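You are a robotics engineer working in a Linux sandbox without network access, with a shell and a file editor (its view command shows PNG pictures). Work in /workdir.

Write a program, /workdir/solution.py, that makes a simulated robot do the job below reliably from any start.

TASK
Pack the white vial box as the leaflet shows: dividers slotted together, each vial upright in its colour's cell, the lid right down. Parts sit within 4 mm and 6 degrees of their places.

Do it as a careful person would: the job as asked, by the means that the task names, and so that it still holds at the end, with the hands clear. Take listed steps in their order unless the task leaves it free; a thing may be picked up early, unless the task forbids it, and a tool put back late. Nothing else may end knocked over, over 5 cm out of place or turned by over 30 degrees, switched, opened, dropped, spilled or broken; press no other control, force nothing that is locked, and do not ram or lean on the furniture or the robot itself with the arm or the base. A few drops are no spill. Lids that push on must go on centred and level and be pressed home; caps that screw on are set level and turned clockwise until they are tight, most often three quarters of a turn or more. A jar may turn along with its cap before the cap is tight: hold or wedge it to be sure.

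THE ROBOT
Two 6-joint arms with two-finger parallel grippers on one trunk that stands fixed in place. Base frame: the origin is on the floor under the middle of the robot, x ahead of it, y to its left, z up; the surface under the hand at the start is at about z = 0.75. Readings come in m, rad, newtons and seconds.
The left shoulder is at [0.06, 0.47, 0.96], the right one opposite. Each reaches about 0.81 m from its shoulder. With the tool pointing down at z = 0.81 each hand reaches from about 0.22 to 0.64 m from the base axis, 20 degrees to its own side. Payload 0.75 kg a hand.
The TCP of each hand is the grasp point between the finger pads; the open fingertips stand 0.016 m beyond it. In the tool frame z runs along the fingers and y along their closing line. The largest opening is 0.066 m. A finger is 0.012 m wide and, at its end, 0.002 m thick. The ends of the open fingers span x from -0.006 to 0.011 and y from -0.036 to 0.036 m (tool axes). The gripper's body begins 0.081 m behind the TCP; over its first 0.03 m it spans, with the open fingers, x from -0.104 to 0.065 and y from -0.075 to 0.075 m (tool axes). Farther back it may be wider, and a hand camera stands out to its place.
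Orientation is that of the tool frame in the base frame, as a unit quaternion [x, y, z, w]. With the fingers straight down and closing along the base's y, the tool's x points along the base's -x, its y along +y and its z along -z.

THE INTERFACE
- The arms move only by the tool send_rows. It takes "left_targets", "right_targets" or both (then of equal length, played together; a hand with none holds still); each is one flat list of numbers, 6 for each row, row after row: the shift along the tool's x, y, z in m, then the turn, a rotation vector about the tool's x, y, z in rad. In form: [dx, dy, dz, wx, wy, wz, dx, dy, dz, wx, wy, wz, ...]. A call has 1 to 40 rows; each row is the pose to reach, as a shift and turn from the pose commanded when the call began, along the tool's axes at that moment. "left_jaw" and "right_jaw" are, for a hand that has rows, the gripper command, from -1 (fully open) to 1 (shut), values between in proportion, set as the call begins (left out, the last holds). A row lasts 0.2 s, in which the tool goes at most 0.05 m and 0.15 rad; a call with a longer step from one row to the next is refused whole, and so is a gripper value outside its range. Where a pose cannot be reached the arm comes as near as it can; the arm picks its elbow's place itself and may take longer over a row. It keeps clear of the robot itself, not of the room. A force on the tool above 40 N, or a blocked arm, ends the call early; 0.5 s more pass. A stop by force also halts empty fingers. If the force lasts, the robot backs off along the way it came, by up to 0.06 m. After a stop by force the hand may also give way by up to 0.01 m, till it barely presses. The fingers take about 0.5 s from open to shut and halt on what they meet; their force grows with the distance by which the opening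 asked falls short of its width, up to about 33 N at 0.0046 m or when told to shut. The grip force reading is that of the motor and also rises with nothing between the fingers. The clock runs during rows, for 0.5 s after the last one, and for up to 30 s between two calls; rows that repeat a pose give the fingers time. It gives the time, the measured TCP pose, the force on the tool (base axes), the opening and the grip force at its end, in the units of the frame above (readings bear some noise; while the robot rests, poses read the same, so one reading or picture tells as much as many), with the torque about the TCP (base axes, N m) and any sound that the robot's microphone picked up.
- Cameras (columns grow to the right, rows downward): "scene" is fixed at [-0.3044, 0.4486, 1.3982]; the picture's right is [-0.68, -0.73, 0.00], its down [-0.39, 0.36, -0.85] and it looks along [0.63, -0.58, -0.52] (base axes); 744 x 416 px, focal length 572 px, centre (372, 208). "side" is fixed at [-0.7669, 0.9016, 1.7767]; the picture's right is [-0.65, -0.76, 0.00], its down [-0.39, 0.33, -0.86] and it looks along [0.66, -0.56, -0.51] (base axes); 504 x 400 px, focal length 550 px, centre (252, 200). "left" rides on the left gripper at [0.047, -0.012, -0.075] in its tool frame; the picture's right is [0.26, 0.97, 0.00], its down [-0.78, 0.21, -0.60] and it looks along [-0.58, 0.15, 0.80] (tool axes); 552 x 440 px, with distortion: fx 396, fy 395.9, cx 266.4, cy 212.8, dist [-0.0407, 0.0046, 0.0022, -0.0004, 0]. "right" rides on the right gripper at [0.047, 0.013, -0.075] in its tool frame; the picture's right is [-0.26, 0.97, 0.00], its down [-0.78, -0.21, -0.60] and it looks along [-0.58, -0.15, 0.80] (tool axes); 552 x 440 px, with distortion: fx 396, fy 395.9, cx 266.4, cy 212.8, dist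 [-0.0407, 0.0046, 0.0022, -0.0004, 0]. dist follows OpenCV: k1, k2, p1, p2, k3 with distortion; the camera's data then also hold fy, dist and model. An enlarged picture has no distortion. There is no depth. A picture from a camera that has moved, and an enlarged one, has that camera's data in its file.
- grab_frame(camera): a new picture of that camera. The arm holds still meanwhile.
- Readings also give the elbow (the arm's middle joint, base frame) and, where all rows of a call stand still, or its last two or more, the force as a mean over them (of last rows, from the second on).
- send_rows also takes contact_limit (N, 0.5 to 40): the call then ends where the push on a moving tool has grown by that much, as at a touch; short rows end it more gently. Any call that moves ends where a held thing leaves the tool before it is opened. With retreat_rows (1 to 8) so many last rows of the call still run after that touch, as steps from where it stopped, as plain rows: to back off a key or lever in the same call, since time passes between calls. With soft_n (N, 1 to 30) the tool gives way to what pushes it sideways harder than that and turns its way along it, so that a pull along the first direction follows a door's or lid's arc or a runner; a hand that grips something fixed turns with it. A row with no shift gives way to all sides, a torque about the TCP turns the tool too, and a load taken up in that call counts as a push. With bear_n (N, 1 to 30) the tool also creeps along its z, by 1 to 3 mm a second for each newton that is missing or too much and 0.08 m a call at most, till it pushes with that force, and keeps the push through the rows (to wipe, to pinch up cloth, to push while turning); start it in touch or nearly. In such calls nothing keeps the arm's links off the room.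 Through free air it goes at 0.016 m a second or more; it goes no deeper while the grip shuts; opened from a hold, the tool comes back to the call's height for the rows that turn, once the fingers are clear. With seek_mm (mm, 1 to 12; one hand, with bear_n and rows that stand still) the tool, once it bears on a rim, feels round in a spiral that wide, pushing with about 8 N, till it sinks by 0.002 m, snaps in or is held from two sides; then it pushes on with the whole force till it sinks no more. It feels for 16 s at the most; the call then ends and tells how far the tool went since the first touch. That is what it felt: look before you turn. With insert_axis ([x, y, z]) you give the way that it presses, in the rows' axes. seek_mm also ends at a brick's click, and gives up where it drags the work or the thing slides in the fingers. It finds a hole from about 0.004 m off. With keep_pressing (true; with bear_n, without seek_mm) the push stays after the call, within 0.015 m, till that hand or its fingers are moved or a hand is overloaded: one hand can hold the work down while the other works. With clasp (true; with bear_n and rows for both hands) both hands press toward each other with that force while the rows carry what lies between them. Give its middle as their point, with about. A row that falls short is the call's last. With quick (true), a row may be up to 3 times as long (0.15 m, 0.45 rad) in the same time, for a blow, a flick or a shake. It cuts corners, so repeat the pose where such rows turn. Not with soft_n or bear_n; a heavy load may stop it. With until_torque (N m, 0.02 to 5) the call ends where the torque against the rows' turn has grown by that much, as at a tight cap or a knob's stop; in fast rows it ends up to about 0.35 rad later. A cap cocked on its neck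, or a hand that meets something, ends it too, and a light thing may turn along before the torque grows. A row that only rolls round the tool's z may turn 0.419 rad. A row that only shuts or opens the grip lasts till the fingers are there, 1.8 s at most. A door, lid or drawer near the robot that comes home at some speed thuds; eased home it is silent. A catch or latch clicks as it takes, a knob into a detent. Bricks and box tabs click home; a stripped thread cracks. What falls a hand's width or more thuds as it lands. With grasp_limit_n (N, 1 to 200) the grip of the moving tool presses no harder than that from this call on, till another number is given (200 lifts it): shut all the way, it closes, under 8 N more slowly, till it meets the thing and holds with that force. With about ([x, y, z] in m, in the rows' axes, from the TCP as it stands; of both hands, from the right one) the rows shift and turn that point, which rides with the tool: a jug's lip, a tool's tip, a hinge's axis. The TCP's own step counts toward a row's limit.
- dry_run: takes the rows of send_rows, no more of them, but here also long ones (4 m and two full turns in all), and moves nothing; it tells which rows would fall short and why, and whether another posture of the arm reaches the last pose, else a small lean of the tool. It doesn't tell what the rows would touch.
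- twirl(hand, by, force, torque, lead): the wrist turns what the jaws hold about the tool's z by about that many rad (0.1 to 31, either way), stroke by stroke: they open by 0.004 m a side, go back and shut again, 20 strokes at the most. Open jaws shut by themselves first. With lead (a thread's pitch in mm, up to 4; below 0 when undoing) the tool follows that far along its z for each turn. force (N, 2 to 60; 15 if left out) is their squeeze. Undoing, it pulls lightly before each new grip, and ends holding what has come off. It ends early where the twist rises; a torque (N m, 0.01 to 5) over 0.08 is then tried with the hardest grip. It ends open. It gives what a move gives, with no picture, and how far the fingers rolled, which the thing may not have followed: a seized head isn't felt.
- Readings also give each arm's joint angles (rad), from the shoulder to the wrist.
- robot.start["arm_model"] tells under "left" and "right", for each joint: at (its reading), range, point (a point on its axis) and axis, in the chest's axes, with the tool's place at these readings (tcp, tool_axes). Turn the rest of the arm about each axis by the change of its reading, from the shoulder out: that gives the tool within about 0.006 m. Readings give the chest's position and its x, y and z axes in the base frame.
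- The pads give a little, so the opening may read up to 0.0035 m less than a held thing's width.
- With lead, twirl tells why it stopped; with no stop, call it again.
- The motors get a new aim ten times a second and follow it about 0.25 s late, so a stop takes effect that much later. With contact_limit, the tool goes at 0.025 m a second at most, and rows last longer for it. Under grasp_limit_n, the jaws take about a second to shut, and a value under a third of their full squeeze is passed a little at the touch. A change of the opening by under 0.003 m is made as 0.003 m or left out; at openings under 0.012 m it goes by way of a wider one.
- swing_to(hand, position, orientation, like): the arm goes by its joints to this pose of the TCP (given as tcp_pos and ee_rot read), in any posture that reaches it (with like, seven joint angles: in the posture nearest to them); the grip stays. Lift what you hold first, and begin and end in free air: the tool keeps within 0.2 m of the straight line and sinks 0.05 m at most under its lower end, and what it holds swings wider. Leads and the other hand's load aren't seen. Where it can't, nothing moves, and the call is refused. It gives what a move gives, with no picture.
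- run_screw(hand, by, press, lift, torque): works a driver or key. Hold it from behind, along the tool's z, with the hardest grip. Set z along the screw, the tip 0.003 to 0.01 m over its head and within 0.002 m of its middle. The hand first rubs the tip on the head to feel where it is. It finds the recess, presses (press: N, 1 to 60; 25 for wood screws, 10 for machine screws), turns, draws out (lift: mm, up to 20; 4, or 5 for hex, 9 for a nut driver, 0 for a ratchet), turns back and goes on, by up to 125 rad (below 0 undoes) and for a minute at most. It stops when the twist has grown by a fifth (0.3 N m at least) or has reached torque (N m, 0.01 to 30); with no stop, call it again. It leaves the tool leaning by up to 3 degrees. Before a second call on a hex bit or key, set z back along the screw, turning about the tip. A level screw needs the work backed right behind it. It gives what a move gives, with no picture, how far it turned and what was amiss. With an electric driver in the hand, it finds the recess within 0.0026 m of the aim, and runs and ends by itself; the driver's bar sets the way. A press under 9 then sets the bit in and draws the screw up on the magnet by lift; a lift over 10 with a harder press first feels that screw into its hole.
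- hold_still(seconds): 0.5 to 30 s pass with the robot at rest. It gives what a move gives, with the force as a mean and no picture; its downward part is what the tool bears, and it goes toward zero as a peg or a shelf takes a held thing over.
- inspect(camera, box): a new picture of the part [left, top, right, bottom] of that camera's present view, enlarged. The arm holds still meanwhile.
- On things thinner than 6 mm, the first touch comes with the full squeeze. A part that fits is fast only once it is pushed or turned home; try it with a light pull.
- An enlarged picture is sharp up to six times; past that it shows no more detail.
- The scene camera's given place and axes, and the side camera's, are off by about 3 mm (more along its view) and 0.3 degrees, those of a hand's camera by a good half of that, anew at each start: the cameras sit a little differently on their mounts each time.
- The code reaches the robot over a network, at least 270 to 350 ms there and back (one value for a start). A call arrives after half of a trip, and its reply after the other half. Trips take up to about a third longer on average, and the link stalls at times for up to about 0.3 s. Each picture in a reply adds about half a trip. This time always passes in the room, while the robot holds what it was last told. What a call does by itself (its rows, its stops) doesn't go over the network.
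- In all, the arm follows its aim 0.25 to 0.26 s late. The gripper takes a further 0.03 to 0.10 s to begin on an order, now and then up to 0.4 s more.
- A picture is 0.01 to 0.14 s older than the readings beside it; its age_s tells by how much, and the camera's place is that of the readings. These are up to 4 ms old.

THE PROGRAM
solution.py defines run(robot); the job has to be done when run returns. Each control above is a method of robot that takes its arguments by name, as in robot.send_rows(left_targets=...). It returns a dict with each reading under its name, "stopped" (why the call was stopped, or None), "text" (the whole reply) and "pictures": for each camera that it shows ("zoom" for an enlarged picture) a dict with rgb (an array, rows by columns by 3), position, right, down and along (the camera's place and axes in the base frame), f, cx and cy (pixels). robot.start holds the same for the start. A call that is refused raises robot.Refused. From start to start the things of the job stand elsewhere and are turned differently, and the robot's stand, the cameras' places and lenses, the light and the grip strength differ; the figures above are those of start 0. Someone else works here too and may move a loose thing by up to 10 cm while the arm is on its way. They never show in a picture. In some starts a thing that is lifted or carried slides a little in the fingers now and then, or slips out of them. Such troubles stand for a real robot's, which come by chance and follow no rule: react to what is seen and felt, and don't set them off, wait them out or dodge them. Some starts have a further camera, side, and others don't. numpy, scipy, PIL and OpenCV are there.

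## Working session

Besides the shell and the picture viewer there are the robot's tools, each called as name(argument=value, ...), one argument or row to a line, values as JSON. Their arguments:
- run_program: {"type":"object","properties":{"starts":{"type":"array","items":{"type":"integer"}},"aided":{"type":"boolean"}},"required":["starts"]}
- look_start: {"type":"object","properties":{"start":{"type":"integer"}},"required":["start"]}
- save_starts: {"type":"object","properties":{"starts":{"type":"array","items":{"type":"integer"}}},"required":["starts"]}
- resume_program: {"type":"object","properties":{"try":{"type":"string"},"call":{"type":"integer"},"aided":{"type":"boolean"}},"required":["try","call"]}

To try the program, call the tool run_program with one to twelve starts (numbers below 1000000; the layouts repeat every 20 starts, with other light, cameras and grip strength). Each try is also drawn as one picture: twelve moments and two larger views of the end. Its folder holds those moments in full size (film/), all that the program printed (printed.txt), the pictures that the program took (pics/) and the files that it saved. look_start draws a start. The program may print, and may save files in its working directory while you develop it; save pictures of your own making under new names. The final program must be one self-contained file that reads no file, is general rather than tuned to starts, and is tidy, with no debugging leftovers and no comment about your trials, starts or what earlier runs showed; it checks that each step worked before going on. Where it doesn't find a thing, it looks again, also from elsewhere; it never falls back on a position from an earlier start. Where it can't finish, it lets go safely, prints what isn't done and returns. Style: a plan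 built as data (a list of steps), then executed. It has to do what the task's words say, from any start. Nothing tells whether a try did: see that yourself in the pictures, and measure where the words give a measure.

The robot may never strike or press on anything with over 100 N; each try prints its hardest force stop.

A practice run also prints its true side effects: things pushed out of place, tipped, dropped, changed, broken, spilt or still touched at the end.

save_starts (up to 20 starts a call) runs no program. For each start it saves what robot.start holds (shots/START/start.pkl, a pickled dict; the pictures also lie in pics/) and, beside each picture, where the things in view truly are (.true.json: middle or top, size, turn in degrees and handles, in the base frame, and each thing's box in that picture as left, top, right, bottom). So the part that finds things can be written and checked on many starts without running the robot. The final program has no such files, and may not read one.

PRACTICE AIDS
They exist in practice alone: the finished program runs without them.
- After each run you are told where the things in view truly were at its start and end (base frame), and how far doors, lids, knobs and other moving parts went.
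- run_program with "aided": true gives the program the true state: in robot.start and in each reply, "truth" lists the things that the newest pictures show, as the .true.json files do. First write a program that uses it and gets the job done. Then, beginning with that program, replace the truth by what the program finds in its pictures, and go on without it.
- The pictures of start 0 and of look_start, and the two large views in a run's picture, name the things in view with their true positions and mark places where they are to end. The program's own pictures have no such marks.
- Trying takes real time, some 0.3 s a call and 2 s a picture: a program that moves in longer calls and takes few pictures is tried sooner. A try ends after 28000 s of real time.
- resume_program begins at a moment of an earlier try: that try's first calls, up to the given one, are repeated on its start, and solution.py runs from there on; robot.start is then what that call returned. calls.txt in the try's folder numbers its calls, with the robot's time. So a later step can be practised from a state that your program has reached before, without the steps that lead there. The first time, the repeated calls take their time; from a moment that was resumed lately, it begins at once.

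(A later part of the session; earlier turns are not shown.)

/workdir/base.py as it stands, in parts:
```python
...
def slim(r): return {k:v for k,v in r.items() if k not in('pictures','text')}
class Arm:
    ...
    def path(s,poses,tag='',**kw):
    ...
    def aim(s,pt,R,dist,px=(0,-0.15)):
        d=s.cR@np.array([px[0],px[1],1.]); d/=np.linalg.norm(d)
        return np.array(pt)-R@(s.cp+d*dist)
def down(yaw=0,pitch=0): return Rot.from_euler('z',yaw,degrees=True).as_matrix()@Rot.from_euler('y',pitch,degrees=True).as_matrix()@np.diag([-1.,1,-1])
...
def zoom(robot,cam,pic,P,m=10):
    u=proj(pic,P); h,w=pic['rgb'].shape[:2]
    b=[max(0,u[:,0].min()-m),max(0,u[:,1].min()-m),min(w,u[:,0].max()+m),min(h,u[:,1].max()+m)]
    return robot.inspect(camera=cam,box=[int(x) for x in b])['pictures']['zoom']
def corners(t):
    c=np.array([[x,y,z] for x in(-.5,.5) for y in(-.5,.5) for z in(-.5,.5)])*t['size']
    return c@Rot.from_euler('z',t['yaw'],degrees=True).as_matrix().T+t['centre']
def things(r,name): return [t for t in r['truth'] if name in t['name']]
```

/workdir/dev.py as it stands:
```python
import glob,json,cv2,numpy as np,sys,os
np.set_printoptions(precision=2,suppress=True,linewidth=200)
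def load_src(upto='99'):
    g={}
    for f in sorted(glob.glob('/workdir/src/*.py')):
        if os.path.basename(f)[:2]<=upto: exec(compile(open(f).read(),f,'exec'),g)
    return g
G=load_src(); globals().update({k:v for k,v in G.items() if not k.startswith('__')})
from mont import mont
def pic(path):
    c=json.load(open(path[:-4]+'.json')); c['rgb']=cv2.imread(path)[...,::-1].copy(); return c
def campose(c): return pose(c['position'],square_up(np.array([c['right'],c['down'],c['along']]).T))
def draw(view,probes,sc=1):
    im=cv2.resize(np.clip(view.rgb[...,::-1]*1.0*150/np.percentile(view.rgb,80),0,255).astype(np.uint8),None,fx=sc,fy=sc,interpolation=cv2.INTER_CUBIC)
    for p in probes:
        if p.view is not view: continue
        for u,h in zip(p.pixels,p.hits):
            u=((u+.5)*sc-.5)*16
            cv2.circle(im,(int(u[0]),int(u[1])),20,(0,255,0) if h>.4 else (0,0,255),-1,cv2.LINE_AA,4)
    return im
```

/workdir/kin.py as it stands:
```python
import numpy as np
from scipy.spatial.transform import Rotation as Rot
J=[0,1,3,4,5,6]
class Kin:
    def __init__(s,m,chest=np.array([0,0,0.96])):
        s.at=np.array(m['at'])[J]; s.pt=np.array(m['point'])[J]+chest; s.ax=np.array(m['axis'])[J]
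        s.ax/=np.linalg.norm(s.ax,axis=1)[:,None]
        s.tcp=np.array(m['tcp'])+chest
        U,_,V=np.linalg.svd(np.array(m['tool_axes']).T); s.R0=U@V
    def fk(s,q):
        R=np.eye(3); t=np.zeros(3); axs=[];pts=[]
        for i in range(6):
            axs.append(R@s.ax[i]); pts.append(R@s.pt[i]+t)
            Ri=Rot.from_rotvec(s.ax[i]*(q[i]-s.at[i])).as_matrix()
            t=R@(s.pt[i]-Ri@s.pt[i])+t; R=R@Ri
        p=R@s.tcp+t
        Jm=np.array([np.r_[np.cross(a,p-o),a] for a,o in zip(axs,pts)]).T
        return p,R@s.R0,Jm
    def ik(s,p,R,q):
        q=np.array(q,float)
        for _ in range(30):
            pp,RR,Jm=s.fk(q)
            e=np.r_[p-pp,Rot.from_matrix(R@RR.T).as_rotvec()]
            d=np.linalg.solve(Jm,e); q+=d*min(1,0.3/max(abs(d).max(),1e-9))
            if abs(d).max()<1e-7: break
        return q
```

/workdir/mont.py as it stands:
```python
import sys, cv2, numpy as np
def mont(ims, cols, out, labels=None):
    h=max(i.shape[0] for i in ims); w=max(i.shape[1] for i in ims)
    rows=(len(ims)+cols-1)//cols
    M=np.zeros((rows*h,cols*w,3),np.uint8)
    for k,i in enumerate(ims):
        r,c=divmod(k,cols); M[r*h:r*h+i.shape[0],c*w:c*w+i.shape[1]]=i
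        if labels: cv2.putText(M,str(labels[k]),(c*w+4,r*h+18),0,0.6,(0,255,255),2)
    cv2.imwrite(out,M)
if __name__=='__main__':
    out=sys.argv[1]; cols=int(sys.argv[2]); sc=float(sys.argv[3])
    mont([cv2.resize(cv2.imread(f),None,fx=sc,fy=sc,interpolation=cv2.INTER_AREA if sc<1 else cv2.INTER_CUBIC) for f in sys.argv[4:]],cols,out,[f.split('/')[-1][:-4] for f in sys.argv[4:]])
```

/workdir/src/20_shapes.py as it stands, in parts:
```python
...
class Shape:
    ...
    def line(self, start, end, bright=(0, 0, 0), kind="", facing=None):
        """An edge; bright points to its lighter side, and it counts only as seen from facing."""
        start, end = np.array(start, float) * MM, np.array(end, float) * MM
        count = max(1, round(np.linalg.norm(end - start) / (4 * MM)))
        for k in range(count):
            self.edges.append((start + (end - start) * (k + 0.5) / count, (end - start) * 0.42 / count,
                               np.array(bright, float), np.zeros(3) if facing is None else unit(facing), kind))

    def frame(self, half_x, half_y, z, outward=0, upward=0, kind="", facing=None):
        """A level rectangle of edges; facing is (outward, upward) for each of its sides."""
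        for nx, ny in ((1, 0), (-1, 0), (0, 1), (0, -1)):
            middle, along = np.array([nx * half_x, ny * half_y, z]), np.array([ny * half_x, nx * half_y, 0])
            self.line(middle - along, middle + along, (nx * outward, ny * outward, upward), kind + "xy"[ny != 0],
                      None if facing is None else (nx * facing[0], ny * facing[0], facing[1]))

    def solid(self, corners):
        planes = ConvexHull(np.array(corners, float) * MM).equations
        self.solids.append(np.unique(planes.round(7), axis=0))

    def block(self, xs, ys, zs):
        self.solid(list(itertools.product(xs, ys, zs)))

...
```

```bash
cd /workdir && cat geo_box.py geo2.py geo3.py geofit.py; ls runs; ls shots/0 shots/0/pics
```

```text
from dev import *
def mk(p):
    s=Shape()
    s.frame(p['ix'],p['iy'],p['H'],1,0,'in')
    s.frame(p['ix']+p['fl'],p['iy']+p['fl'],p['H'],0,0,'flat')
    s.frame(p['ix']+p['fl']+p['bw'],p['iy']+p['fl']+p['bw'],p['H']-p['bh'],0,0,'bev')
    s.frame(p['ix']+p['fl']+p['bw'],p['iy']+p['fl']+p['bw'],p['S'],1,0,'foot')
    s.frame(p['ox'],p['oy'],p['S'],0,0,'sh')
    s.frame(p['ix'],p['iy'],p['S2'],0,-1,'band')
    s.frame(p['ix'],p['iy'],p['F'],0,0,'floor')
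    s.frame(p['ox'],p['oy'],0,0,0,'base')
    nx,ny=p['ix']+p['fl']+p['bw'],p['iy']+p['fl']+p['bw']
    for a in(1,-1):
        for b in(1,-1):
            s.line((a*nx,b*ny,p['S']),(a*nx,b*ny,p['H']-p['bh']),kind='vn')
            s.line((a*p['ox'],b*p['oy'],0),(a*p['ox'],b*p['oy'],p['S']),kind='vb')
        s.solid([(a*x,y,z) for y in(-ny,ny) for x,z in((p['ix'],0),(p['ix'],p['H']),(p['ix']+p['fl'],p['H']),(nx,p['H']-p['bh']),(nx,0))])
        s.solid([(y,a*x,z) for y in(-nx,nx) for x,z in((p['iy'],0),(p['iy'],p['H']),(p['iy']+p['fl'],p['H']),(ny,p['H']-p['bh']),(ny,0))])
        s.block((a*p['ix'],a*p['ox']),(-p['oy'],p['oy']),(0,p['S'])); s.block((-p['ox'],p['ox']),(a*p['iy'],a*p['oy']),(0,p['S']))
    lx,z0,z1=p['lx'],p['l0'],p['l1']; y=-p['oy']-.1
    s.line((-lx,y,z0),(lx,y,z0),(0,0,-1),'l0',(0,-1,0)); s.line((-lx,y,z1),(lx,y,z1),(0,0,1),'l1',(0,-1,0))
    for a in(1,-1): s.line((a*lx,y,z0),(a*lx,y,z1),(a,0,0),'lx',(0,-1,0))
    return s
p=dict(ix=53,iy=26,H=56,fl=.8,bw=1.2,bh=3,S=31,S2=31,ox=58,oy=31,F=2,lx=40,l0=7,l1=24)
def group(files,place,doubt):
    c=[pic(f) for f in files]; car=Body(None,campose(c[0]))
    return [View(x,car,np.eye(4)) for x in c],place,doubt
B1=shift(.4175,-.132,.749)@turn(z=-77.3*DEG)
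d='runs/007_start1/pics/%03d_zoom.png'; e='runs/005_start1/pics/%03d_zoom.png'
groups=[group([d%k for k in ks],B1,spread(3,3,1,1)) for ks in((5,),(13,),(20,))]+[group([e%k],B1,spread(3,3,1,1)) for k in(5,8,12,16)]
groups+=[group(['runs/006_start16/pics/005_zoom.png'],shift(.369,-.025,.75)@turn(z=-75*DEG),spread(4,3,.3,.5)),group(['runs/002_start10/pics/005_zoom.png'],shift(.368,0,.75)@turn(z=-108*DEG),spread(4,3,.3,.5))]
if __name__=='__main__':
  ims=[]
  import time
  for views,pl,db in groups:
    t=time.time(); b=Body(mk(p),pl,db); pr=fit(views,[b]); print(round(b.support,2),to_step(inv(pl)@b.place)/spread(1,1,1,1),b.error/spread(1,1,1,1),time.time()-t)
    ims.append(draw(views[0],pr)[:443,:600])
  mont(ims,3,'v/a.png')
from dev import *
from geofit import geofit
def plate(s,outline,x0=0,y0=0,z0=0,t=1,tag=''):
    for k,((xa,za),(xb,zb)) in enumerate(zip(outline,outline[1:]+outline[:1])):
        for y in(-t,t):
            s.line((xa+x0,y+y0,za+z0),(xb+x0,y+y0,zb+z0),kind=tag+str(k))
def long_(p):
    s=Shape(); L,H,c=p['L'],p['H'],p['c']
    o=[(L,0),(L,H-c),(L-c,H)]
    for x in(p['pitch'],0,-p['pitch']):
        o+=[(x+p['w']+p['m'],H),(x+p['w'],H-p['md']),(x+p['w'],p['d']),(x-p['w'],p['d']),(x-p['w'],H-p['md']),(x-p['w']-p['m'],H)]
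    o+=[(-L+c,H),(-L,H-c),(-L,0)]
    plate(s,o,t=p['t']); t=p['t']
    s.block((-L,L),(-t,t),(0,p['d']))
    for a,b in((-L,-p['pitch']-p['w']),(-p['pitch']+p['w'],-p['w']),(p['w'],p['pitch']-p['w']),(p['pitch']+p['w'],L)): s.block((a,b),(-t,t),(0,H-p['md'])); s.block((a+p['m'],b-p['m']),(-t,t),(0,H))
    rails(s,p); return s
def rails(s,p):
    for a in(1,-1):
        s.block((-p['rx'],p['rx']),(a*p['r0'],a*p['r1']),(0,p['rh']))
        s.line((-p['rx'],a*p['r0'],p['rh']),(p['rx'],a*p['r0'],p['rh']),kind='r0')
        s.line((-p['rx'],a*p['r1'],p['rh']),(p['rx'],a*p['r1'],p['rh']),kind='r1')
        s.line((-p['rx'],a*p['r1'],0),(p['rx'],a*p['r1'],0),kind='rb')
        for b in(1,-1):
            s.line((b*p['rx'],a*p['r1'],0),(b*p['rx'],a*p['r1'],p['rh']),kind='rv'); s.line((b*p['rx'],a*p['r0'],0),(b*p['rx'],a*p['r0'],p['rh']),kind='rv')
def short(p):
    s=Shape(); L,H,c,t=p['L'],p['H'],p['c'],p['t']
    o=[(L,0),(L,H-c),(L-c,H),(-L+c,H),(-L,H-c),(-L,0),(-p['w'],0),(-p['w'],p['d']),(p['w'],p['d']),(p['w'],0)]
    plate(s,o,t=t); s.block((-L,L),(-t,t),(p['d'],H-c));s.block((-L+c,L-c),(-t,t),(p['d'],H)); s.block((-L,-p['w']),(-t,t),(0,H-c)); s.block((L,p['w']),(-t,t),(0,H-c))
    rails(s,p); return s
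def lid(p):
    s=Shape(); x,y,H=p['x'],p['y'],p['H']
    s.frame(x,y,H,kind='top'); s.frame(x,y,0,kind='bot'); s.block((-x,x),(-y,y),(0,H))
    for a in(1,-1):
        for b in(1,-1): s.line((a*x,b*y,0),(a*x,b*y,H),kind='v')
    s.frame(p['lx']+p['lw'],p['ly']+p['lw'],H+.1,1,kind='lo'); s.frame(p['lx']-p['lw'],p['ly']-p['lw'],H+.1,-1,kind='li')
    return s
class V(Shape):
    def __init__(s,p):
        super().__init__(); s.p=p; a=np.linspace(0,2*np.pi,24,endpoint=False)
        for prof in([(p['R'],1),(p['R'],p['sh']),(8,p['sh']+6)],[(p['r'],p['c0']),(p['r'],p['c1']),(p['rt'],78)]):
            s.solid([(r*np.cos(t),r*np.sin(t),z) for r,z in prof for t in a])
    def outline(s,eye):
        p=s.p; o=[]
        for r,z,br,k in((p['rd'],78.05,-1,'disc'),(p['rt'],78,0,'top'),(p['r'],p['c1'],0,'c1'),(p['r'],p['c0'],0,'c0'),(p['R'],p['l0'],0,'l0'),(p['R'],p['l1'],0,'l1'),(p['R'],p['b'],0,'b')):
            for t in np.linspace(0,2*np.pi,24,endpoint=False):
                n=np.array([np.cos(t),np.sin(t),0]); o.append(((n*r+[0,0,z])*MM,np.cross(UP,n)*r*MM*.08,n*br,k))
        az=np.arctan2(eye[1],eye[0]); D=np.hypot(*eye[:2])/MM
        for r,zs,k in((p['R'],np.arange(5,58,4),'side'),(p['r'],(72,75),'cs')):
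            for sg in(1,-1):
                t=az+sg*np.arccos(min(1,r/D)); n=np.array([np.cos(t),np.sin(t),0])
                for z in zs: o.append(((n*r+[0,0,z])*MM,UP*1.5*MM,n*0,k))
        return [np.array(c) for c in zip(*o)]
def run(mk,p,sig,items):
    gs=[]
    for f,pl,db in items:
        c=pic(f); v=View(c,Body(None,campose(c)),np.eye(4)); b=Body(mk(p),pl,db); fit([v],[b],100);fit([v],[b],100); b.doubt=np.minimum(b.doubt,spread(1,1,.5,.5)); gs.append(([v],b))
    for k in range(3): p,pr=geofit(mk,p,sig,gs)
    for (v,b),it in zip(gs,items): print(to_step(inv(it[1])@b.place)/spread(1,1,1,1))
    return [draw(v[0],pr)[:420,:744] for v,b in gs]
def at(x,y,z,yaw): return shift(x,y,z)@turn(z=yaw*DEG)
a='runs/005_start1/pics/%03d_zoom.png';b='runs/006_start16/pics/%03d_zoom.png';c='runs/006_start13/pics/%03d_zoom.png'
db=spread(4,3,1.5,1); ds=spread(4,3,.5,.5)
import io,contextlib
ims=[]
ims+=run(long_,dict(L=52.5,H=50,c=1.5,pitch=27,w=1.4,m=3,md=3.5,d=25,t=1,rx=30,r0=1.5,r1=6,rh=14),dict(H=.3,c=.4,pitch=.2,w=.2,m=.5,md=.5,d=.6,t=.1,rx=1.5,r0=.3,r1=.7,rh=.5),[(a%20,at(.365,-.327,.755,-69),db),(b%6,at(.308,-.22,.755,-97),ds)])
ims+=run(short,dict(L=25.5,H=50,c=1.5,w=1.4,d=25,t=1,rx=15,r0=1.5,r1=6,rh=14),dict(H=.3,c=.4,w=.2,d=.6,t=.1,rx=1,r0=.3,r1=.7,rh=.5),[(a%23,at(.312,-.369,.755,-69),db),(b%7,at(.241,-.233,.755,-97),ds),(c%7,at(.303,-.348,.755,-84),ds)])[:2]
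ims+=run(lid,dict(x=58,y=31,H=51,lx=44,ly=20,lw=.3),dict(y=.2,H=.3,lx=1.5,ly=1,lw=.1),[(a%27,at(.473,-.292,.755,-18),db),(b%8,at(.434,-.291,.754,98),spread(4,3,4,1)),(c%8,at(.506,-.373,.754,118),spread(4,3,4,1))])[:2]
ims+=run(V,dict(R=11,r=10.2,rt=9.5,rd=4,c0=69.5,c1=77.3,l0=19,l1=55,b=1.5,sh=60),dict(R=.1,r=.2,rt=.3,rd=.2,c0=.6,c1=.3,l0=1.5,l1=1.5,b=.5),[(b%9,at(.229,.015,.75,0),spread(4,3,.01,0)),(c%9,at(.317,-.092,.75,0),spread(4,3,.01,0)),(c%5,at(.317,-.092,.75,0),spread(4,3,.01,0))])[:2]
mont(ims,2,'v/a.png')
from dev import *
from geofit import geofit
import pickle
def fingers(p,gap=66):
    s=Shape(); g=gap/2+p['g']
    for a in(1,-1):
        def sec(z):
            k=(p['zt']-z)/35; xa=p['xa']+k*p['da']; xb=p['xb']+k*p['db']; t=p['t']+k*p['dt']; i=k*p['di']
            return [(xa,a*(g+i),z),(xb,a*(g+i),z),(xb,a*(g+t),z),(xa,a*(g+t),z)]
        tip,top=sec(p['zt']),sec(-20)
        s.solid(tip+sec(-60))
        for r in range(3): s.line(tip[0],tip[1],(0,-a,0),'tip')
        s.line(tip[0],top[0],(-1,0,0),'far'); s.line(tip[2],top[2],(0,a,1),'near')
    return s
p=dict(zt=14,xa=-1,xb=9,t=2.2,da=-10,db=7.5,dt=14.5,di=2.5,g=0)
def undist(c):
    K=np.array([[c['f'],0,c['cx']-.5],[0,c['fy'],c['cy']-.5],[0,0,1]]); K2=K.copy(); K2[1,1]=K2[0,0]
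    return {**c,'rgb':cv2.undistort(c['rgb'],K,np.array(c['dist']),None,K2)}
if __name__=='__main__':
    gs=[]
    for i in range(20):
        s=pickle.load(open(f'shots/{i}/start.pkl','rb'))
        for h in('left','right'):
            T=pose(s[h+'_tcp_pos'],Rotation.from_quat(s[h+'_ee_rot']).as_matrix()); c=s['pictures'][h]
            v=View(undist(c),Body(None,inv(T)@campose(c)),np.eye(4)); b=Body(fingers(p),np.eye(4),spread(2,2.5,.15,.15)); fit([v],[b],100); gs.append(([v],b))
    print('given mounts',np.std([to_step(g[0][0].world()) for g in gs[::2]],0)/spread(1,1,1,1),np.mean([to_step(g[0][0].world()) for g in gs[::2]],0)/spread(1,1,1,1),np.mean([to_step(g[0][0].world()) for g in gs[1::2]],0)/spread(1,1,1,1))
    for it in range(4):
        for g in gs: g[1].doubt=spread(.7,.7,.05,.05)
        for k in range(0,40,14): p,pr=geofit(fingers,p,dict(xa=.5,t=.3,da=1.5,db=.7,dt=.7,di=.7),gs[k:k+14],rounds=3,tries=6)
        for v,b in gs: b.shape=fingers(p); b.place=np.eye(4); b.doubt=spread(2,2.5,.15,.15); fit(v,[b],100)
        S=np.array([to_step(b.place)/spread(1,1,1,1) for _,b in gs]); m=np.median(S,0); p['xa']+=m[0]; p['xb']+=m[0]; p['zt']+=m[2]
        for v,b in gs: b.place=b.place@shift(-m[0]*MM,0,-m[2]*MM)
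    print(p)
    print(np.median(S[::2],0),S[::2].std(0),np.median(S[1::2],0),S[1::2].std(0),np.round([b.support for _,b in gs],2),np.mean([b.error for _,b in gs],0)/spread(1,1,1,1))
    print('finger in camera',np.std([to_step(inv(v[0].world())@b.place) for v,b in gs[::2]],0)/spread(1,1,1,1))
    mont([draw(v[0],pr)[:300] for v,b in gs[28:32]],2,'v/a.png')
from dev import *
def geofit(mk,p,sig,groups,rounds=6,tries=24,extra=lambda g:[]):
    """groups: (views, body). Joint refinement of shape parameters and poses."""
    names=list(sig); p=dict(p)
    for it in range(rounds):
        sh=mk(p); alts=[mk({**p,n:p[n]+1e-3}) for n in names]
        allp=[]; ng=len(groups); dbt=np.r_[np.concatenate([b.doubt for _,b in groups]),[sig[n] for n in names]]*(0.6**it if it<5 else .1)
        for k,(views,b) in enumerate(groups):
            b.shape=sh
            for v in views:
                pr=Probes(v,b,[b]+extra(views),[b],b.doubt*0.6**it,1e-3)
                if not pr.count: continue
                W=b.world(); eye=apply(inv(W),v.world()[:3,3])
                P0=sh.outline(eye)[0]
                from scipy.spatial import cKDTree
                idx=cKDTree(apply(W,P0)).query(pr.points)[1]
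                Jm=np.zeros((pr.count,6*ng+len(names))); Jm[:,6*k:6*k+6]=pr.jacobian
                for j,a in enumerate(alts):
                    Pa=a.outline(eye)[0]
                    if len(Pa)!=len(P0): continue
                    Jm[:,6*ng+j]=((v.pixels(apply(W,Pa[idx]))-pr.pixels)*pr.normal).sum(1)/1e-3
                pr.jacobian=Jm; pr.range=np.linalg.norm(Jm*dbt,axis=1); allp.append(pr)
        step,err=search(allp,dbt,np.zeros(len(dbt)),tries if it<rounds-1 else 1)
        for k,(views,b) in enumerate(groups): b.place=b.place@from_step(step[6*k:6*k+6])
        for j,n in enumerate(names): p[n]+=step[6*ng+j]
    print({n:round(float(p[n]),2) for n in p},'support',round(np.mean(np.concatenate([x.hits for x in allp])),3))
    kinds=np.concatenate([x.kind for x in allp]); hits=np.concatenate([x.hits for x in allp])
    print({str(k):round(float(hits[kinds==k].mean()),2) for k in np.unique(kinds)})
    return p,allp
002_start10
003_start19
004_start10
005_start1
006_start13
006_start16
007_start1
shots/0:
pics
start.pkl

shots/0/pics:
000_left.json
000_left.png
000_left.true.json
000_right.json
000_right.png
000_right.true.json
000_scene.json
000_scene.png
000_scene.true.json
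000_side.json
000_side.png
000_side.true.json
```

View /workdir/start0/pics/000_scene.png

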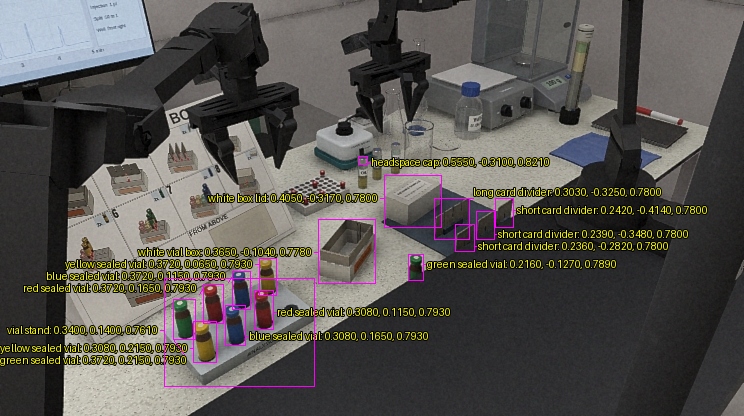

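```bash
cd /workdir && python3 mont.py v/a.png 3 1 runs/005_start1/pics/005_zoom.png runs/005_start1/pics/008_zoom.png runs/005_start1/pics/012_zoom.png runs/005_start1/pics/020_zoom.png runs/005_start1/pics/023_zoom.png runs/005_start1/pics/027_zoom.png; cat shots/0/pics/000_scene.true.json | head -c 1500; python3 - <<'E'
import pickle
s=pickle.load(open('/workdir/shots/0/start.pkl','rb'))
print(s.keys()); print(s['arm_model']); print({k:v for k,v in s['pictures']['left'].items() if k!='rgb'})
E
```

```text
{"time_s": 0.0, "things": [{"name": "white vial box", "centre": [0.365, -0.104, 0.778], "size": [0.116, 0.062, 0.056], "yaw": -65.0, "tilt": 0, "foot_top_z": [0.75, 0.806], "box": [318, 219, 375, 283]}, {"name": "long card divider", "centre": [0.303, -0.325, 0.78], "size": [0.105, 0.002, 0.05], "yaw": -87.0, "tilt": 0, "foot_top_z": [0.755, 0.805], "box": [434, 198, 469, 239]}, {"name": "short card divider", "centre": [0.236, -0.282, 0.78], "size": [0.051, 0.002, 0.05], "yaw": -87.0, "tilt": 0, "foot_top_z": [0.755, 0.805], "box": [455, 224, 474, 251]}, {"name": "short card divider", "centre": [0.239, -0.348, 0.78], "size": [0.051, 0.002, 0.05], "yaw": -87.0, "tilt": 0, "foot_top_z": [0.755, 0.805], "box": [476, 211, 494, 239]}, {"name": "short card divider", "centre": [0.242, -0.414, 0.78], "size": [0.051, 0.002, 0.05], "yaw": -87.0, "tilt": 0, "foot_top_z": [0.755, 0.805], "box": [495, 198, 513, 227]}, {"name": "white box lid", "centre": [0.405, -0.317, 0.78], "size": [0.116, 0.062, 0.051], "yaw": -83.0, "tilt": 0, "foot_top_z": [0.755, 0.806], "box": [384, 175, 441, 227]}, {"name": "red sealed vial", "centre": [0.372, 0.165, 0.793], "size": [0.022, 0.022, 0.078], "yaw": -90.0, "tilt": 0, "foot_top_z": [0.754, 0.832], "box": [203, 284, 223, 323]}, {"name": "red sealed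 vial", "centre": [0.308, 0.115, 0.793], "size": [0.022, 0.022, 0.078], "yaw": -90.0, "tilt": 0, "foot_top_z": [0.754, 0.832], "box": [254, 290, 273, 329]}, {"name": "yellow sealed vial", "centre": [0.308, 0.21dict_keys(['stopped', 'text', 'time_s', 'left_tcp_pos', 'left_ee_rot', 'left_ft_force', 'left_wrist_torque', 'left_finger_gap', 'left_grasp_force', 'left_joint angles', 'left_elbow', 'right_tcp_pos', 'right_ee_rot', 'right_ft_force', 'right_wrist_torque', 'right_finger_gap', 'right_grasp_force', 'right_joint angles', 'right_elbow', 'chest position', 'chest axes', 'pictures', 'arm_model'])
{'left': {'at': [0.94021, 0.45972, 0.0, 1.03585, 0.00105, 1.66958, 0.9341], 'range': [[-3.05433, 3.05433], [-1.81514, 1.22173], [0.0, 0.0], [0.03491, 3.10669], [-3.05433, 3.05433], [-1.8326, 2.19911], [-3.05433, 3.05433]], 'point': [[0.06, 0.47, -0.0481], [0.06, 0.47, 0.0], [0.06, 0.47, 0.0], [0.1699, 0.3194, 0.2424], [0.2875, 0.1583, 0.2574], [0.3463, 0.0777, 0.265], [0.3448, 0.0797, 0.1602]], 'axis': [[0.0, 0.0, -1.0], [0.8077, 0.5896, 0.0], [0.0, 0.0, 0.0], [0.8077, 0.5896, 0.0], [-0.5879, 0.8054, -0.0751], [0.8078, 0.5895, -0.0011], [0.0148, -0.0184, 0.9997]], 'slides': [False, False, False, False, False, False, False], 'tcp': [0.3434, 0.0814, 0.0653], 'tool_axes': [[-0.9999, 0.0054, 0.0141], [0.0056, 0.9998, 0.0184], [-0.014, 0.0184, -0.9997]]}, 'right': {'at': [0.71419, 0.1576, 0.0, 1.55264, 0.0007, 1.45368, 0.7093], 'range': [[-3.05433, 3.05433], [-1.81514, 1.22173], [0.0, 0.0], [0.03491, 3.10669], [-3.05433, 3.05433], [-1.8326, 2.19911], [-3.05433, 3.05433]], 'point': [[0.06, -0.47, -0.048], [0.06, -0.47, 0.0], [0.06, -0.47, 0.0], [0.14, -0.4006, 0.2869], [0.2897, -0.2709, 0.2592], [0.3645, -0.206, 0.2453], [0.3627, -0.2075, 0.1405]], 'axis': [[0.0, 0.0, 1.0], [-0.655, 0.7556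, 0.0], [0.0, 0.0, 0.0], [-0.655, 0.7556, 0.0], [0.7483, 0.6487, -0.1389], [-0.6549, 0.7557, 0.0007], [-0.0173, -0.014, -0.9998]], 'slides': [False, False, False, False, False, False, False], 'tcp': [0.3611, -0.2088, 0.0456], 'tool_axes': [[-0.9999, -0.0038, 0.0165], [-0.0041, 0.9999, -0.014], [-0.0165, -0.014, -0.9998]]}}
{'position': array([0.2983, 0.0678, 1.1018]), 'right': array([-0.2498,  0.968 ,  0.0236]), 'down': array([0.7858, 0.1885, 0.5892]), 'along': array([ 0.5658,  0.1657, -0.8077]), 'f': 396.0, 'cx': 266.4, 'cy': 212.8, 'fy': 395.9, 'dist': array([-0.0407,  0.0046,  0.0022, -0.0004,  0.    ]), 'model': 'radial', 'age_s': 0.034}
```

View /workdir/v/a.png

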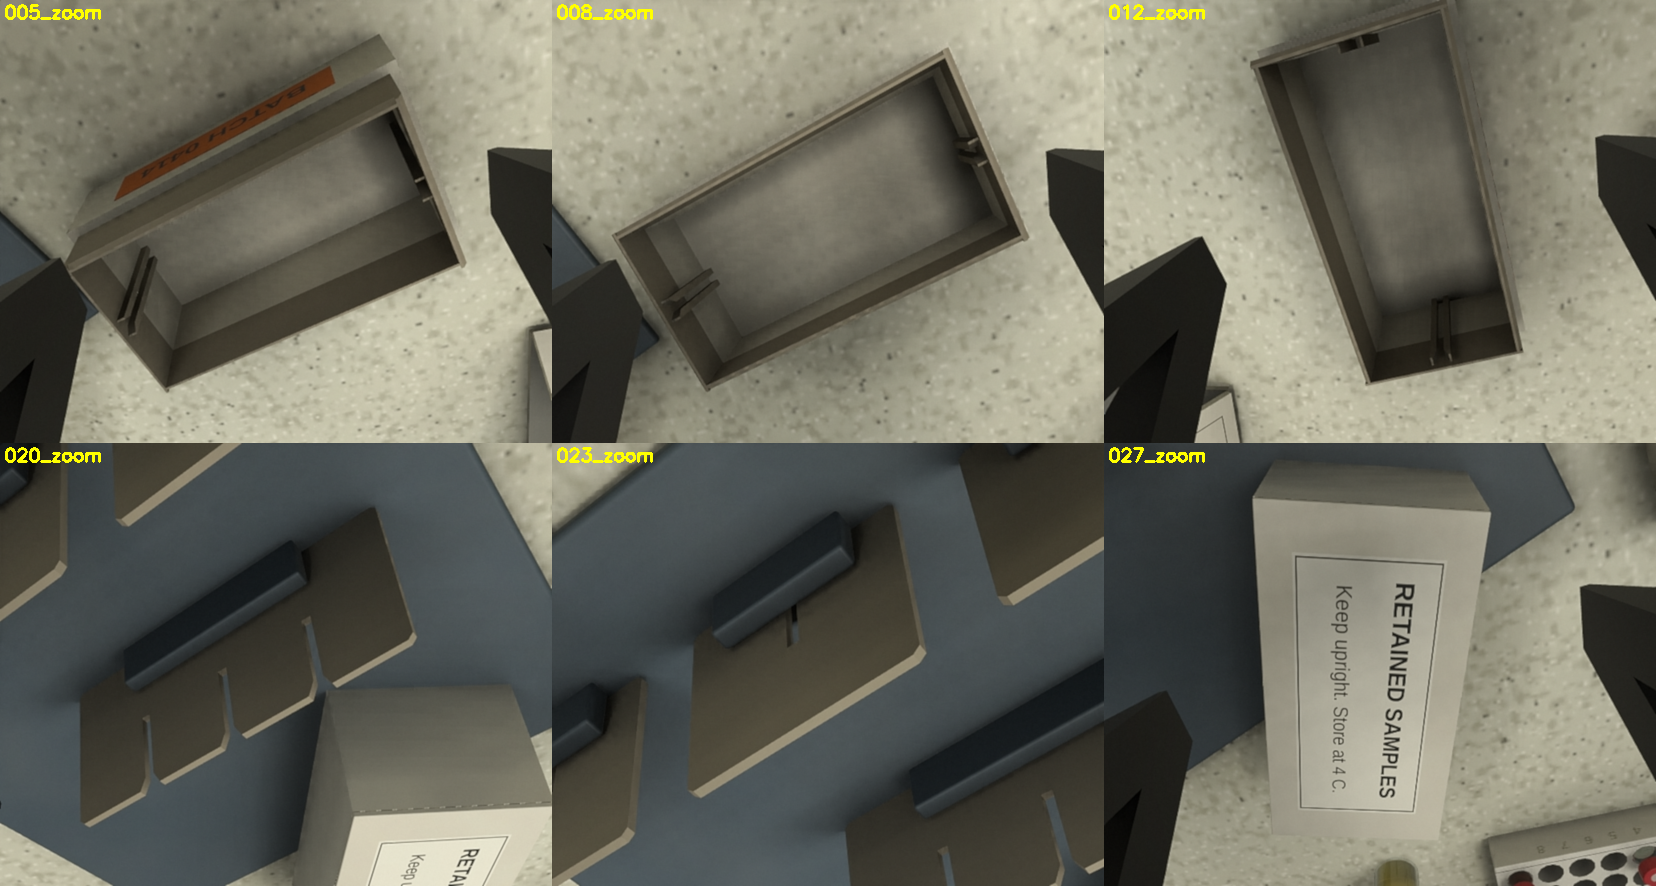

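```bash
cd /workdir && cat >> src/20_shapes.py <<'E'


class Box(Shape):
    """The open box. Its origin is under the middle of its floor, and its label looks along -y."""

    INNER, NECK, OUTER = (53, 26), (55.1, 28.1), (58, 30.9)
    FLOOR, SHOULDER, TOP = 3.1, 34, 56

    def __init__(self):
        super().__init__()
        (ix, iy), (nx, ny), (ox, oy), top, bevel = self.INNER, self.NECK, self.OUTER, self.TOP, self.TOP - 2.05
        self.frame(ix, iy, top, outward=1, kind="rim")
        self.frame(ix + 0.9, iy + 0.9, top, kind="rim")
        self.frame(nx, ny, bevel, kind="rim")
        self.frame(nx, ny, self.SHOULDER, outward=1, kind="neck")
        self.frame(ox, oy, self.SHOULDER, kind="outside")
        self.frame(ox, oy, 0, kind="outside")
        self.frame(ix, iy, self.SHOULDER, upward=-1, kind="inside")
        self.frame(ix, iy, self.FLOOR, kind="inside")
        for a, b in itertools.product((1, -1), repeat=2):
            self.line((a * nx, b * ny, self.SHOULDER), (a * nx, b * ny, bevel), kind="neck")
            self.line((a * ox, b * oy, 0), (a * ox, b * oy, self.SHOULDER), kind="outside")
        for a in (1, -1):
            wall = ((0, 0), (0, top), (0.9, top), (2.1, bevel), (2.1, 0))
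            self.solid([(a * (ix + out), y, z) for y in (-ny, ny) for out, z in wall])
            self.solid([(x, a * (iy + out), z) for x in (-nx, nx) for out, z in wall])
            self.block((a * ix, a * ox), (-oy, oy), (0, self.SHOULDER))
            self.block((-ox, ox), (a * iy, a * oy), (0, self.SHOULDER))
            self.line((a * 40.1, -31, 6.8), (a * 40.1, -31, 27), (a, 0, 0), "label", (0, -1, 0))
        self.line((-40.1, -31, 6.8), (40.1, -31, 6.8), (0, 0, -1), "label", (0, -1, 0))
        self.line((-40.1, -31, 27), (40.1, -31, 27), (0, 0, 1), "label", (0, -1, 0))


class Divider(Shape):
    """A card that stands on its origin, along x. The long one has slots up, a short one its slot down."""

    HEIGHT, HALF_THICK, SLOT = 50, 1.05, 1.4

    def __init__(self, half, slots_up):
        super().__init__()
        self.half = half * MM
        top, thick, slot = self.HEIGHT, self.HALF_THICK, self.SLOT
        rim = [(half, 0), (half, top - 1.5), (half - 1.5, top)]
        for x in slots_up:
            rim += [(x + slot + 2.4, top), (x + slot, top - 3), (x + slot, 24.6),
                    (x - slot, 24.6), (x - slot, top - 3), (x - slot - 2.4, top)]
        rim += [(1.5 - half, top), (-half, top - 1.5), (-half, 0)]
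        if not slots_up:
            rim += [(-slot, 0), (-slot, 25.3), (slot, 25.3), (slot, 0)]
        for (xa, za), (xb, zb) in zip(rim, rim[1:] + rim[:1]):
            upper = min(za, zb) >= top - 3
            for side in (1, -1):
                self.line((xa, side * thick, za), (xb, side * thick, zb), (0, -side * upper, upper * 0.2),
                          "top" if upper else "side")
        cuts = [half + slot] + list(slots_up or [0]) + [-half - slot]
        self.block((-half, half), (-thick, thick), (0, 24.6) if slots_up else (25.3, top - 1.5))
        for right, left in zip(cuts, cuts[1:]):
            self.block((left + slot, right - slot), (-thick, thick), (0, top - 3))
        self.solid([(x, y, z) for y in (-thick, thick) for x, z in rim[1:3] + [(1.5 - half, top), (-half, top - 1.5)]]
                   ) if not slots_up else [
            self.block((left + slot + 2.4, right - slot - 2.4), (-thick, thick), (0, top))
            for right, left in zip(cuts, cuts[1:])]


class Holder(Shape):
    """The plate with a pair of rails for each divider: x, y and half the rails' length."""

    SEATS = ((-20, -10, 30), (-66, -75, 15.9), (0, -75, 15.9), (66, -75, 15.9))
    HALF, TOP = (100, 110), 5

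    def __init__(self):
        super().__init__()
        self.frame(*self.HALF, self.TOP - 0.5, outward=1, kind="plate")
        for (x, y, half), side in itertools.product(self.SEATS, (1, -1)):
            near, far, top = y + side * 1.5, y + side * 6.4, self.TOP + 13.3
            self.block((x - half, x + half), (near, far), (self.TOP, top))
            for across, z in ((near, top), (far, top), (far, self.TOP)):
                self.line((x - half, across, z), (x + half, across, z), kind="rail")


class Lid(Shape):
    """The lid, with its origin in the middle of its open side."""

    HALF, HEIGHT = (58, 30.9), 51.1

    def __init__(self):
        super().__init__()
        (x, y), top = self.HALF, self.HEIGHT
        self.block((-x, x), (-y, y), (0, top))
        self.frame(x, y, top, kind="top")
        self.frame(x, y, 0, kind="foot")
        self.frame(44.38, 20.38, top + 0.1, outward=1, kind="print", facing=(0, 1))
        self.frame(43.62, 19.62, top + 0.1, outward=-1, kind="print", facing=(0, 1))
        for a, b in itertools.product((1, -1), repeat=2):
            self.line((a * x, b * y, 0), (a * x, b * y, top), kind="corner")


class Vial(Shape):
    """A vial that stands on its origin. Its edges are rings, and its flanks as the eye sees them."""

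    RADIUS, CAP, HEIGHT = 11.2, 10.25, 78
    RINGS = ((4, 78.05, -1, "cap"), (9.5, 78, 0, "cap"), (CAP, 77.1, 0, "cap"), (CAP, 69.5, 0, "cap"),
             (RADIUS, 55.8, 0, "label"), (RADIUS, 19.5, 0, "label"), (11, 1.5, 0, "foot"))
    FLANKS = ((11, (5, 9, 13, 17), "foot"), (RADIUS, range(22, 55, 4), "label"), (CAP, (72, 75), "cap"))

    def __init__(self):
        super().__init__()
        angles = np.linspace(0, 2 * np.pi, 20, endpoint=False)
        around = np.c_[np.cos(angles), np.sin(angles), 0 * angles]
        for profile in (((11, 1), (11, 60), (8, 66)), ((self.CAP, 69.5), (self.CAP, 77.1), (9.5, 78))):
            self.solid(np.concatenate([around * radius + UP * z for radius, z in profile]))
        for (radius, z, bright, kind), out in itertools.product(self.RINGS, around):
            self.edges.append(((out * radius + UP * z) * MM, np.cross(UP, out) * radius * 0.09 * MM,
                               out * bright, np.zeros(3), kind))

    def outline(self, eye):
        flanks = []
        for (radius, heights, kind), side in itertools.product(self.FLANKS, (1, -1)):
            angle = np.arctan2(eye[1], eye[0]) + side * np.arccos(min(1, radius * MM / np.hypot(*eye[:2])))
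            flanks += [(np.array([radius * np.cos(angle), radius * np.sin(angle), z]) * MM, UP * 1.5 * MM,
                        np.zeros(3), kind) for z in heights]
        return [np.concatenate([ring, flank]) for ring, flank in zip(super().outline(eye), zip(*flanks))]


class Hand(Shape):
    """The fingers at an opening and the gripper's body, in the tool frame."""

    TIP, PAD = 15.6, 3.4

    def __init__(self, gap):
        super().__init__()
        for side in (1, -1):
            tip, middle, root = (self.section(gap / MM, side, z) for z in (self.TIP, -20, -60))
            self.solid(tip + root)
            for _ in range(3):
                self.line(tip[0], tip[1], (0, -side, 0))
            self.line(tip[0], middle[0], (-1, 0, 0))
            self.line(tip[2], middle[2], (0, side, 1))
            self.block((-30, 30), (side * (gap / MM / 2 + 3), side * (gap / MM / 2 + 42)), (-81, -43))
        self.block((-104, 30), (-75, 75), (-150, -81))

    @classmethod
    def section(cls, gap, side, z):
        """The corners of a finger's cross-section."""
        up = (cls.TIP - z) / 35
        back, front = -1.45 - 12.3 * up, 8.25 + 7 * up
        inner, outer = side * (gap / 2 + 3.3 * up), side * (gap / 2 + 2.3 + 15.4 * up)
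        return [(back, inner, z), (front, inner, z), (front, outer, z), (back, outer, z)]


BOX, HOLDER, LID, VIAL = Box(), Holder(), Lid(), Vial()
LONG, SHORT = Divider(52.5, (27, 0, -27)), Divider(25.5, ())
E
python3 - <<'E'
import re
s=open('/workdir/src/20_shapes.py').read()
old=s[s.index("        cuts = [half + slot]"):s.index("class Holder")]
new='''        cuts, faces = [half + slot, *(slots_up or [0]), -half - slot], (-thick, thick)
        if slots_up:
            self.block((-half, half), faces, (0, 24.6))
        else:
            self.block((1.5 - half, half - 1.5), faces, (25.3, top))
        for right, left in zip(cuts, cuts[1:]):
            self.block((left + slot, right - slot), faces, (0, top - 3))
            self.block((left + slot + 2.4, right - slot - 2.4), faces, (0, top))


'''
open('/workdir/src/20_shapes.py','w').write(s.replace(old,new))
E
cat > solution.py <<'E'
E
cat base.py kin.py > solution.py; cat >> solution.py <<'E'
def run(robot):
    rng=np.random.default_rng(1)
    out=[]
    box=things(robot.start,'vial box')[0]
    C=np.array(box['centre'])
    kins={s:Kin(robot.start['arm_model'][s]) for s in('left','right')}
    arms={s:Arm(robot,s) for s in kins}
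    def q_of(r,s):
        return kins[s].ik(np.array(r[s+'_tcp_pos']),Rot.from_quat(r[s+'_ee_rot']).as_matrix(),np.array(r[s+'_joint angles'])[J])
    def swing(s,q):
        p,R,_=kins[s].fk(q); a=arms[s]
        r=robot.swing_to(hand=s,position=list(map(float,p)),orientation=list(map(float,Rot.from_matrix(R).as_quat())),like=list(map(float,np.insert(q,2,0))))
        a.p,a.R=p,R; return r
    park={'left':np.array([.25,.35,1.05]),'right':np.array([.25,-.4,1.05])}
    for s,o in(('right','left'),('left','right')):
        k=kins[s]; a=arms[s]
        swing(o,kins[o].ik(park[o],down(),kins[o].at))
        n=0
        while n<14:
            yaw=rng.uniform(-100,100)+(0 if s=='right' else -45); R=down(yaw,0)
            R=Rot.from_rotvec(np.r_[rng.normal(size=2)*.22,0]).as_matrix()@R
            d=rng.uniform(.22,.36)
            p=a.aim(C,R,d,px=(rng.uniform(-.1,.1),rng.uniform(-.3,-.1)))
            if p[2]<.9 or p[0]>.42 or p[0]<.17: continue
            try: q=k.ik(p,R,k.at+np.r_[0,0,0,0,0,0])
            except Exception: continue
            if np.linalg.norm(k.fk(q)[0]-p)>1e-4 or q[2]<.35 or abs(q[3])>1.2 or abs(q[5])>2.9 or q[1]>1.1 or not .4<q[4]<2.1: continue
            try: swing(s,q)
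            except Exception as e: print('refused',str(e)[:100]); continue
            n+=1
            sg=rng.choice([-1,1],6)
            for g in(sg,-sg):
                qs=[q+g*.05*f for f in(1,.5,0,0,0)]
                a.path([k.fk(q+g*.05*f)[:2] for f in(.3,.6,1,1,1)])
                r=a.path([k.fk(q+g*.05*f)[:2] for f in(.8,.6,.4,.2,0,0)])
                pic=dict(robot.start['pictures'][s]); 
                T=Rot.from_quat(r[s+'_ee_rot']).as_matrix(); pic['position']=np.array(r[s+'_tcp_pos'])+T@a.cp
                pic['right'],pic['down'],pic['along']=(T@a.cR).T
                z=zoom(robot,s,pic,corners(box),25)
                out.append(dict(side=s,cmd=q,dir=-g,q=q_of(r,s),r=slim(r),pic=z))
        swing(s,k.ik(park[s],down(),k.at))
    for o in out: o['r'].pop('truth',None)
    pickle.dump(dict(out=out,box=box,start=robot.start),open('cal.pkl','wb'))
E
python3 -c "
from dev import *
print(len(BOX.edges),len(LONG.edges),VIAL.outline(np.array([.1,0,.2]))[0].shape)"
```

```text
760 234 (170, 3)
```

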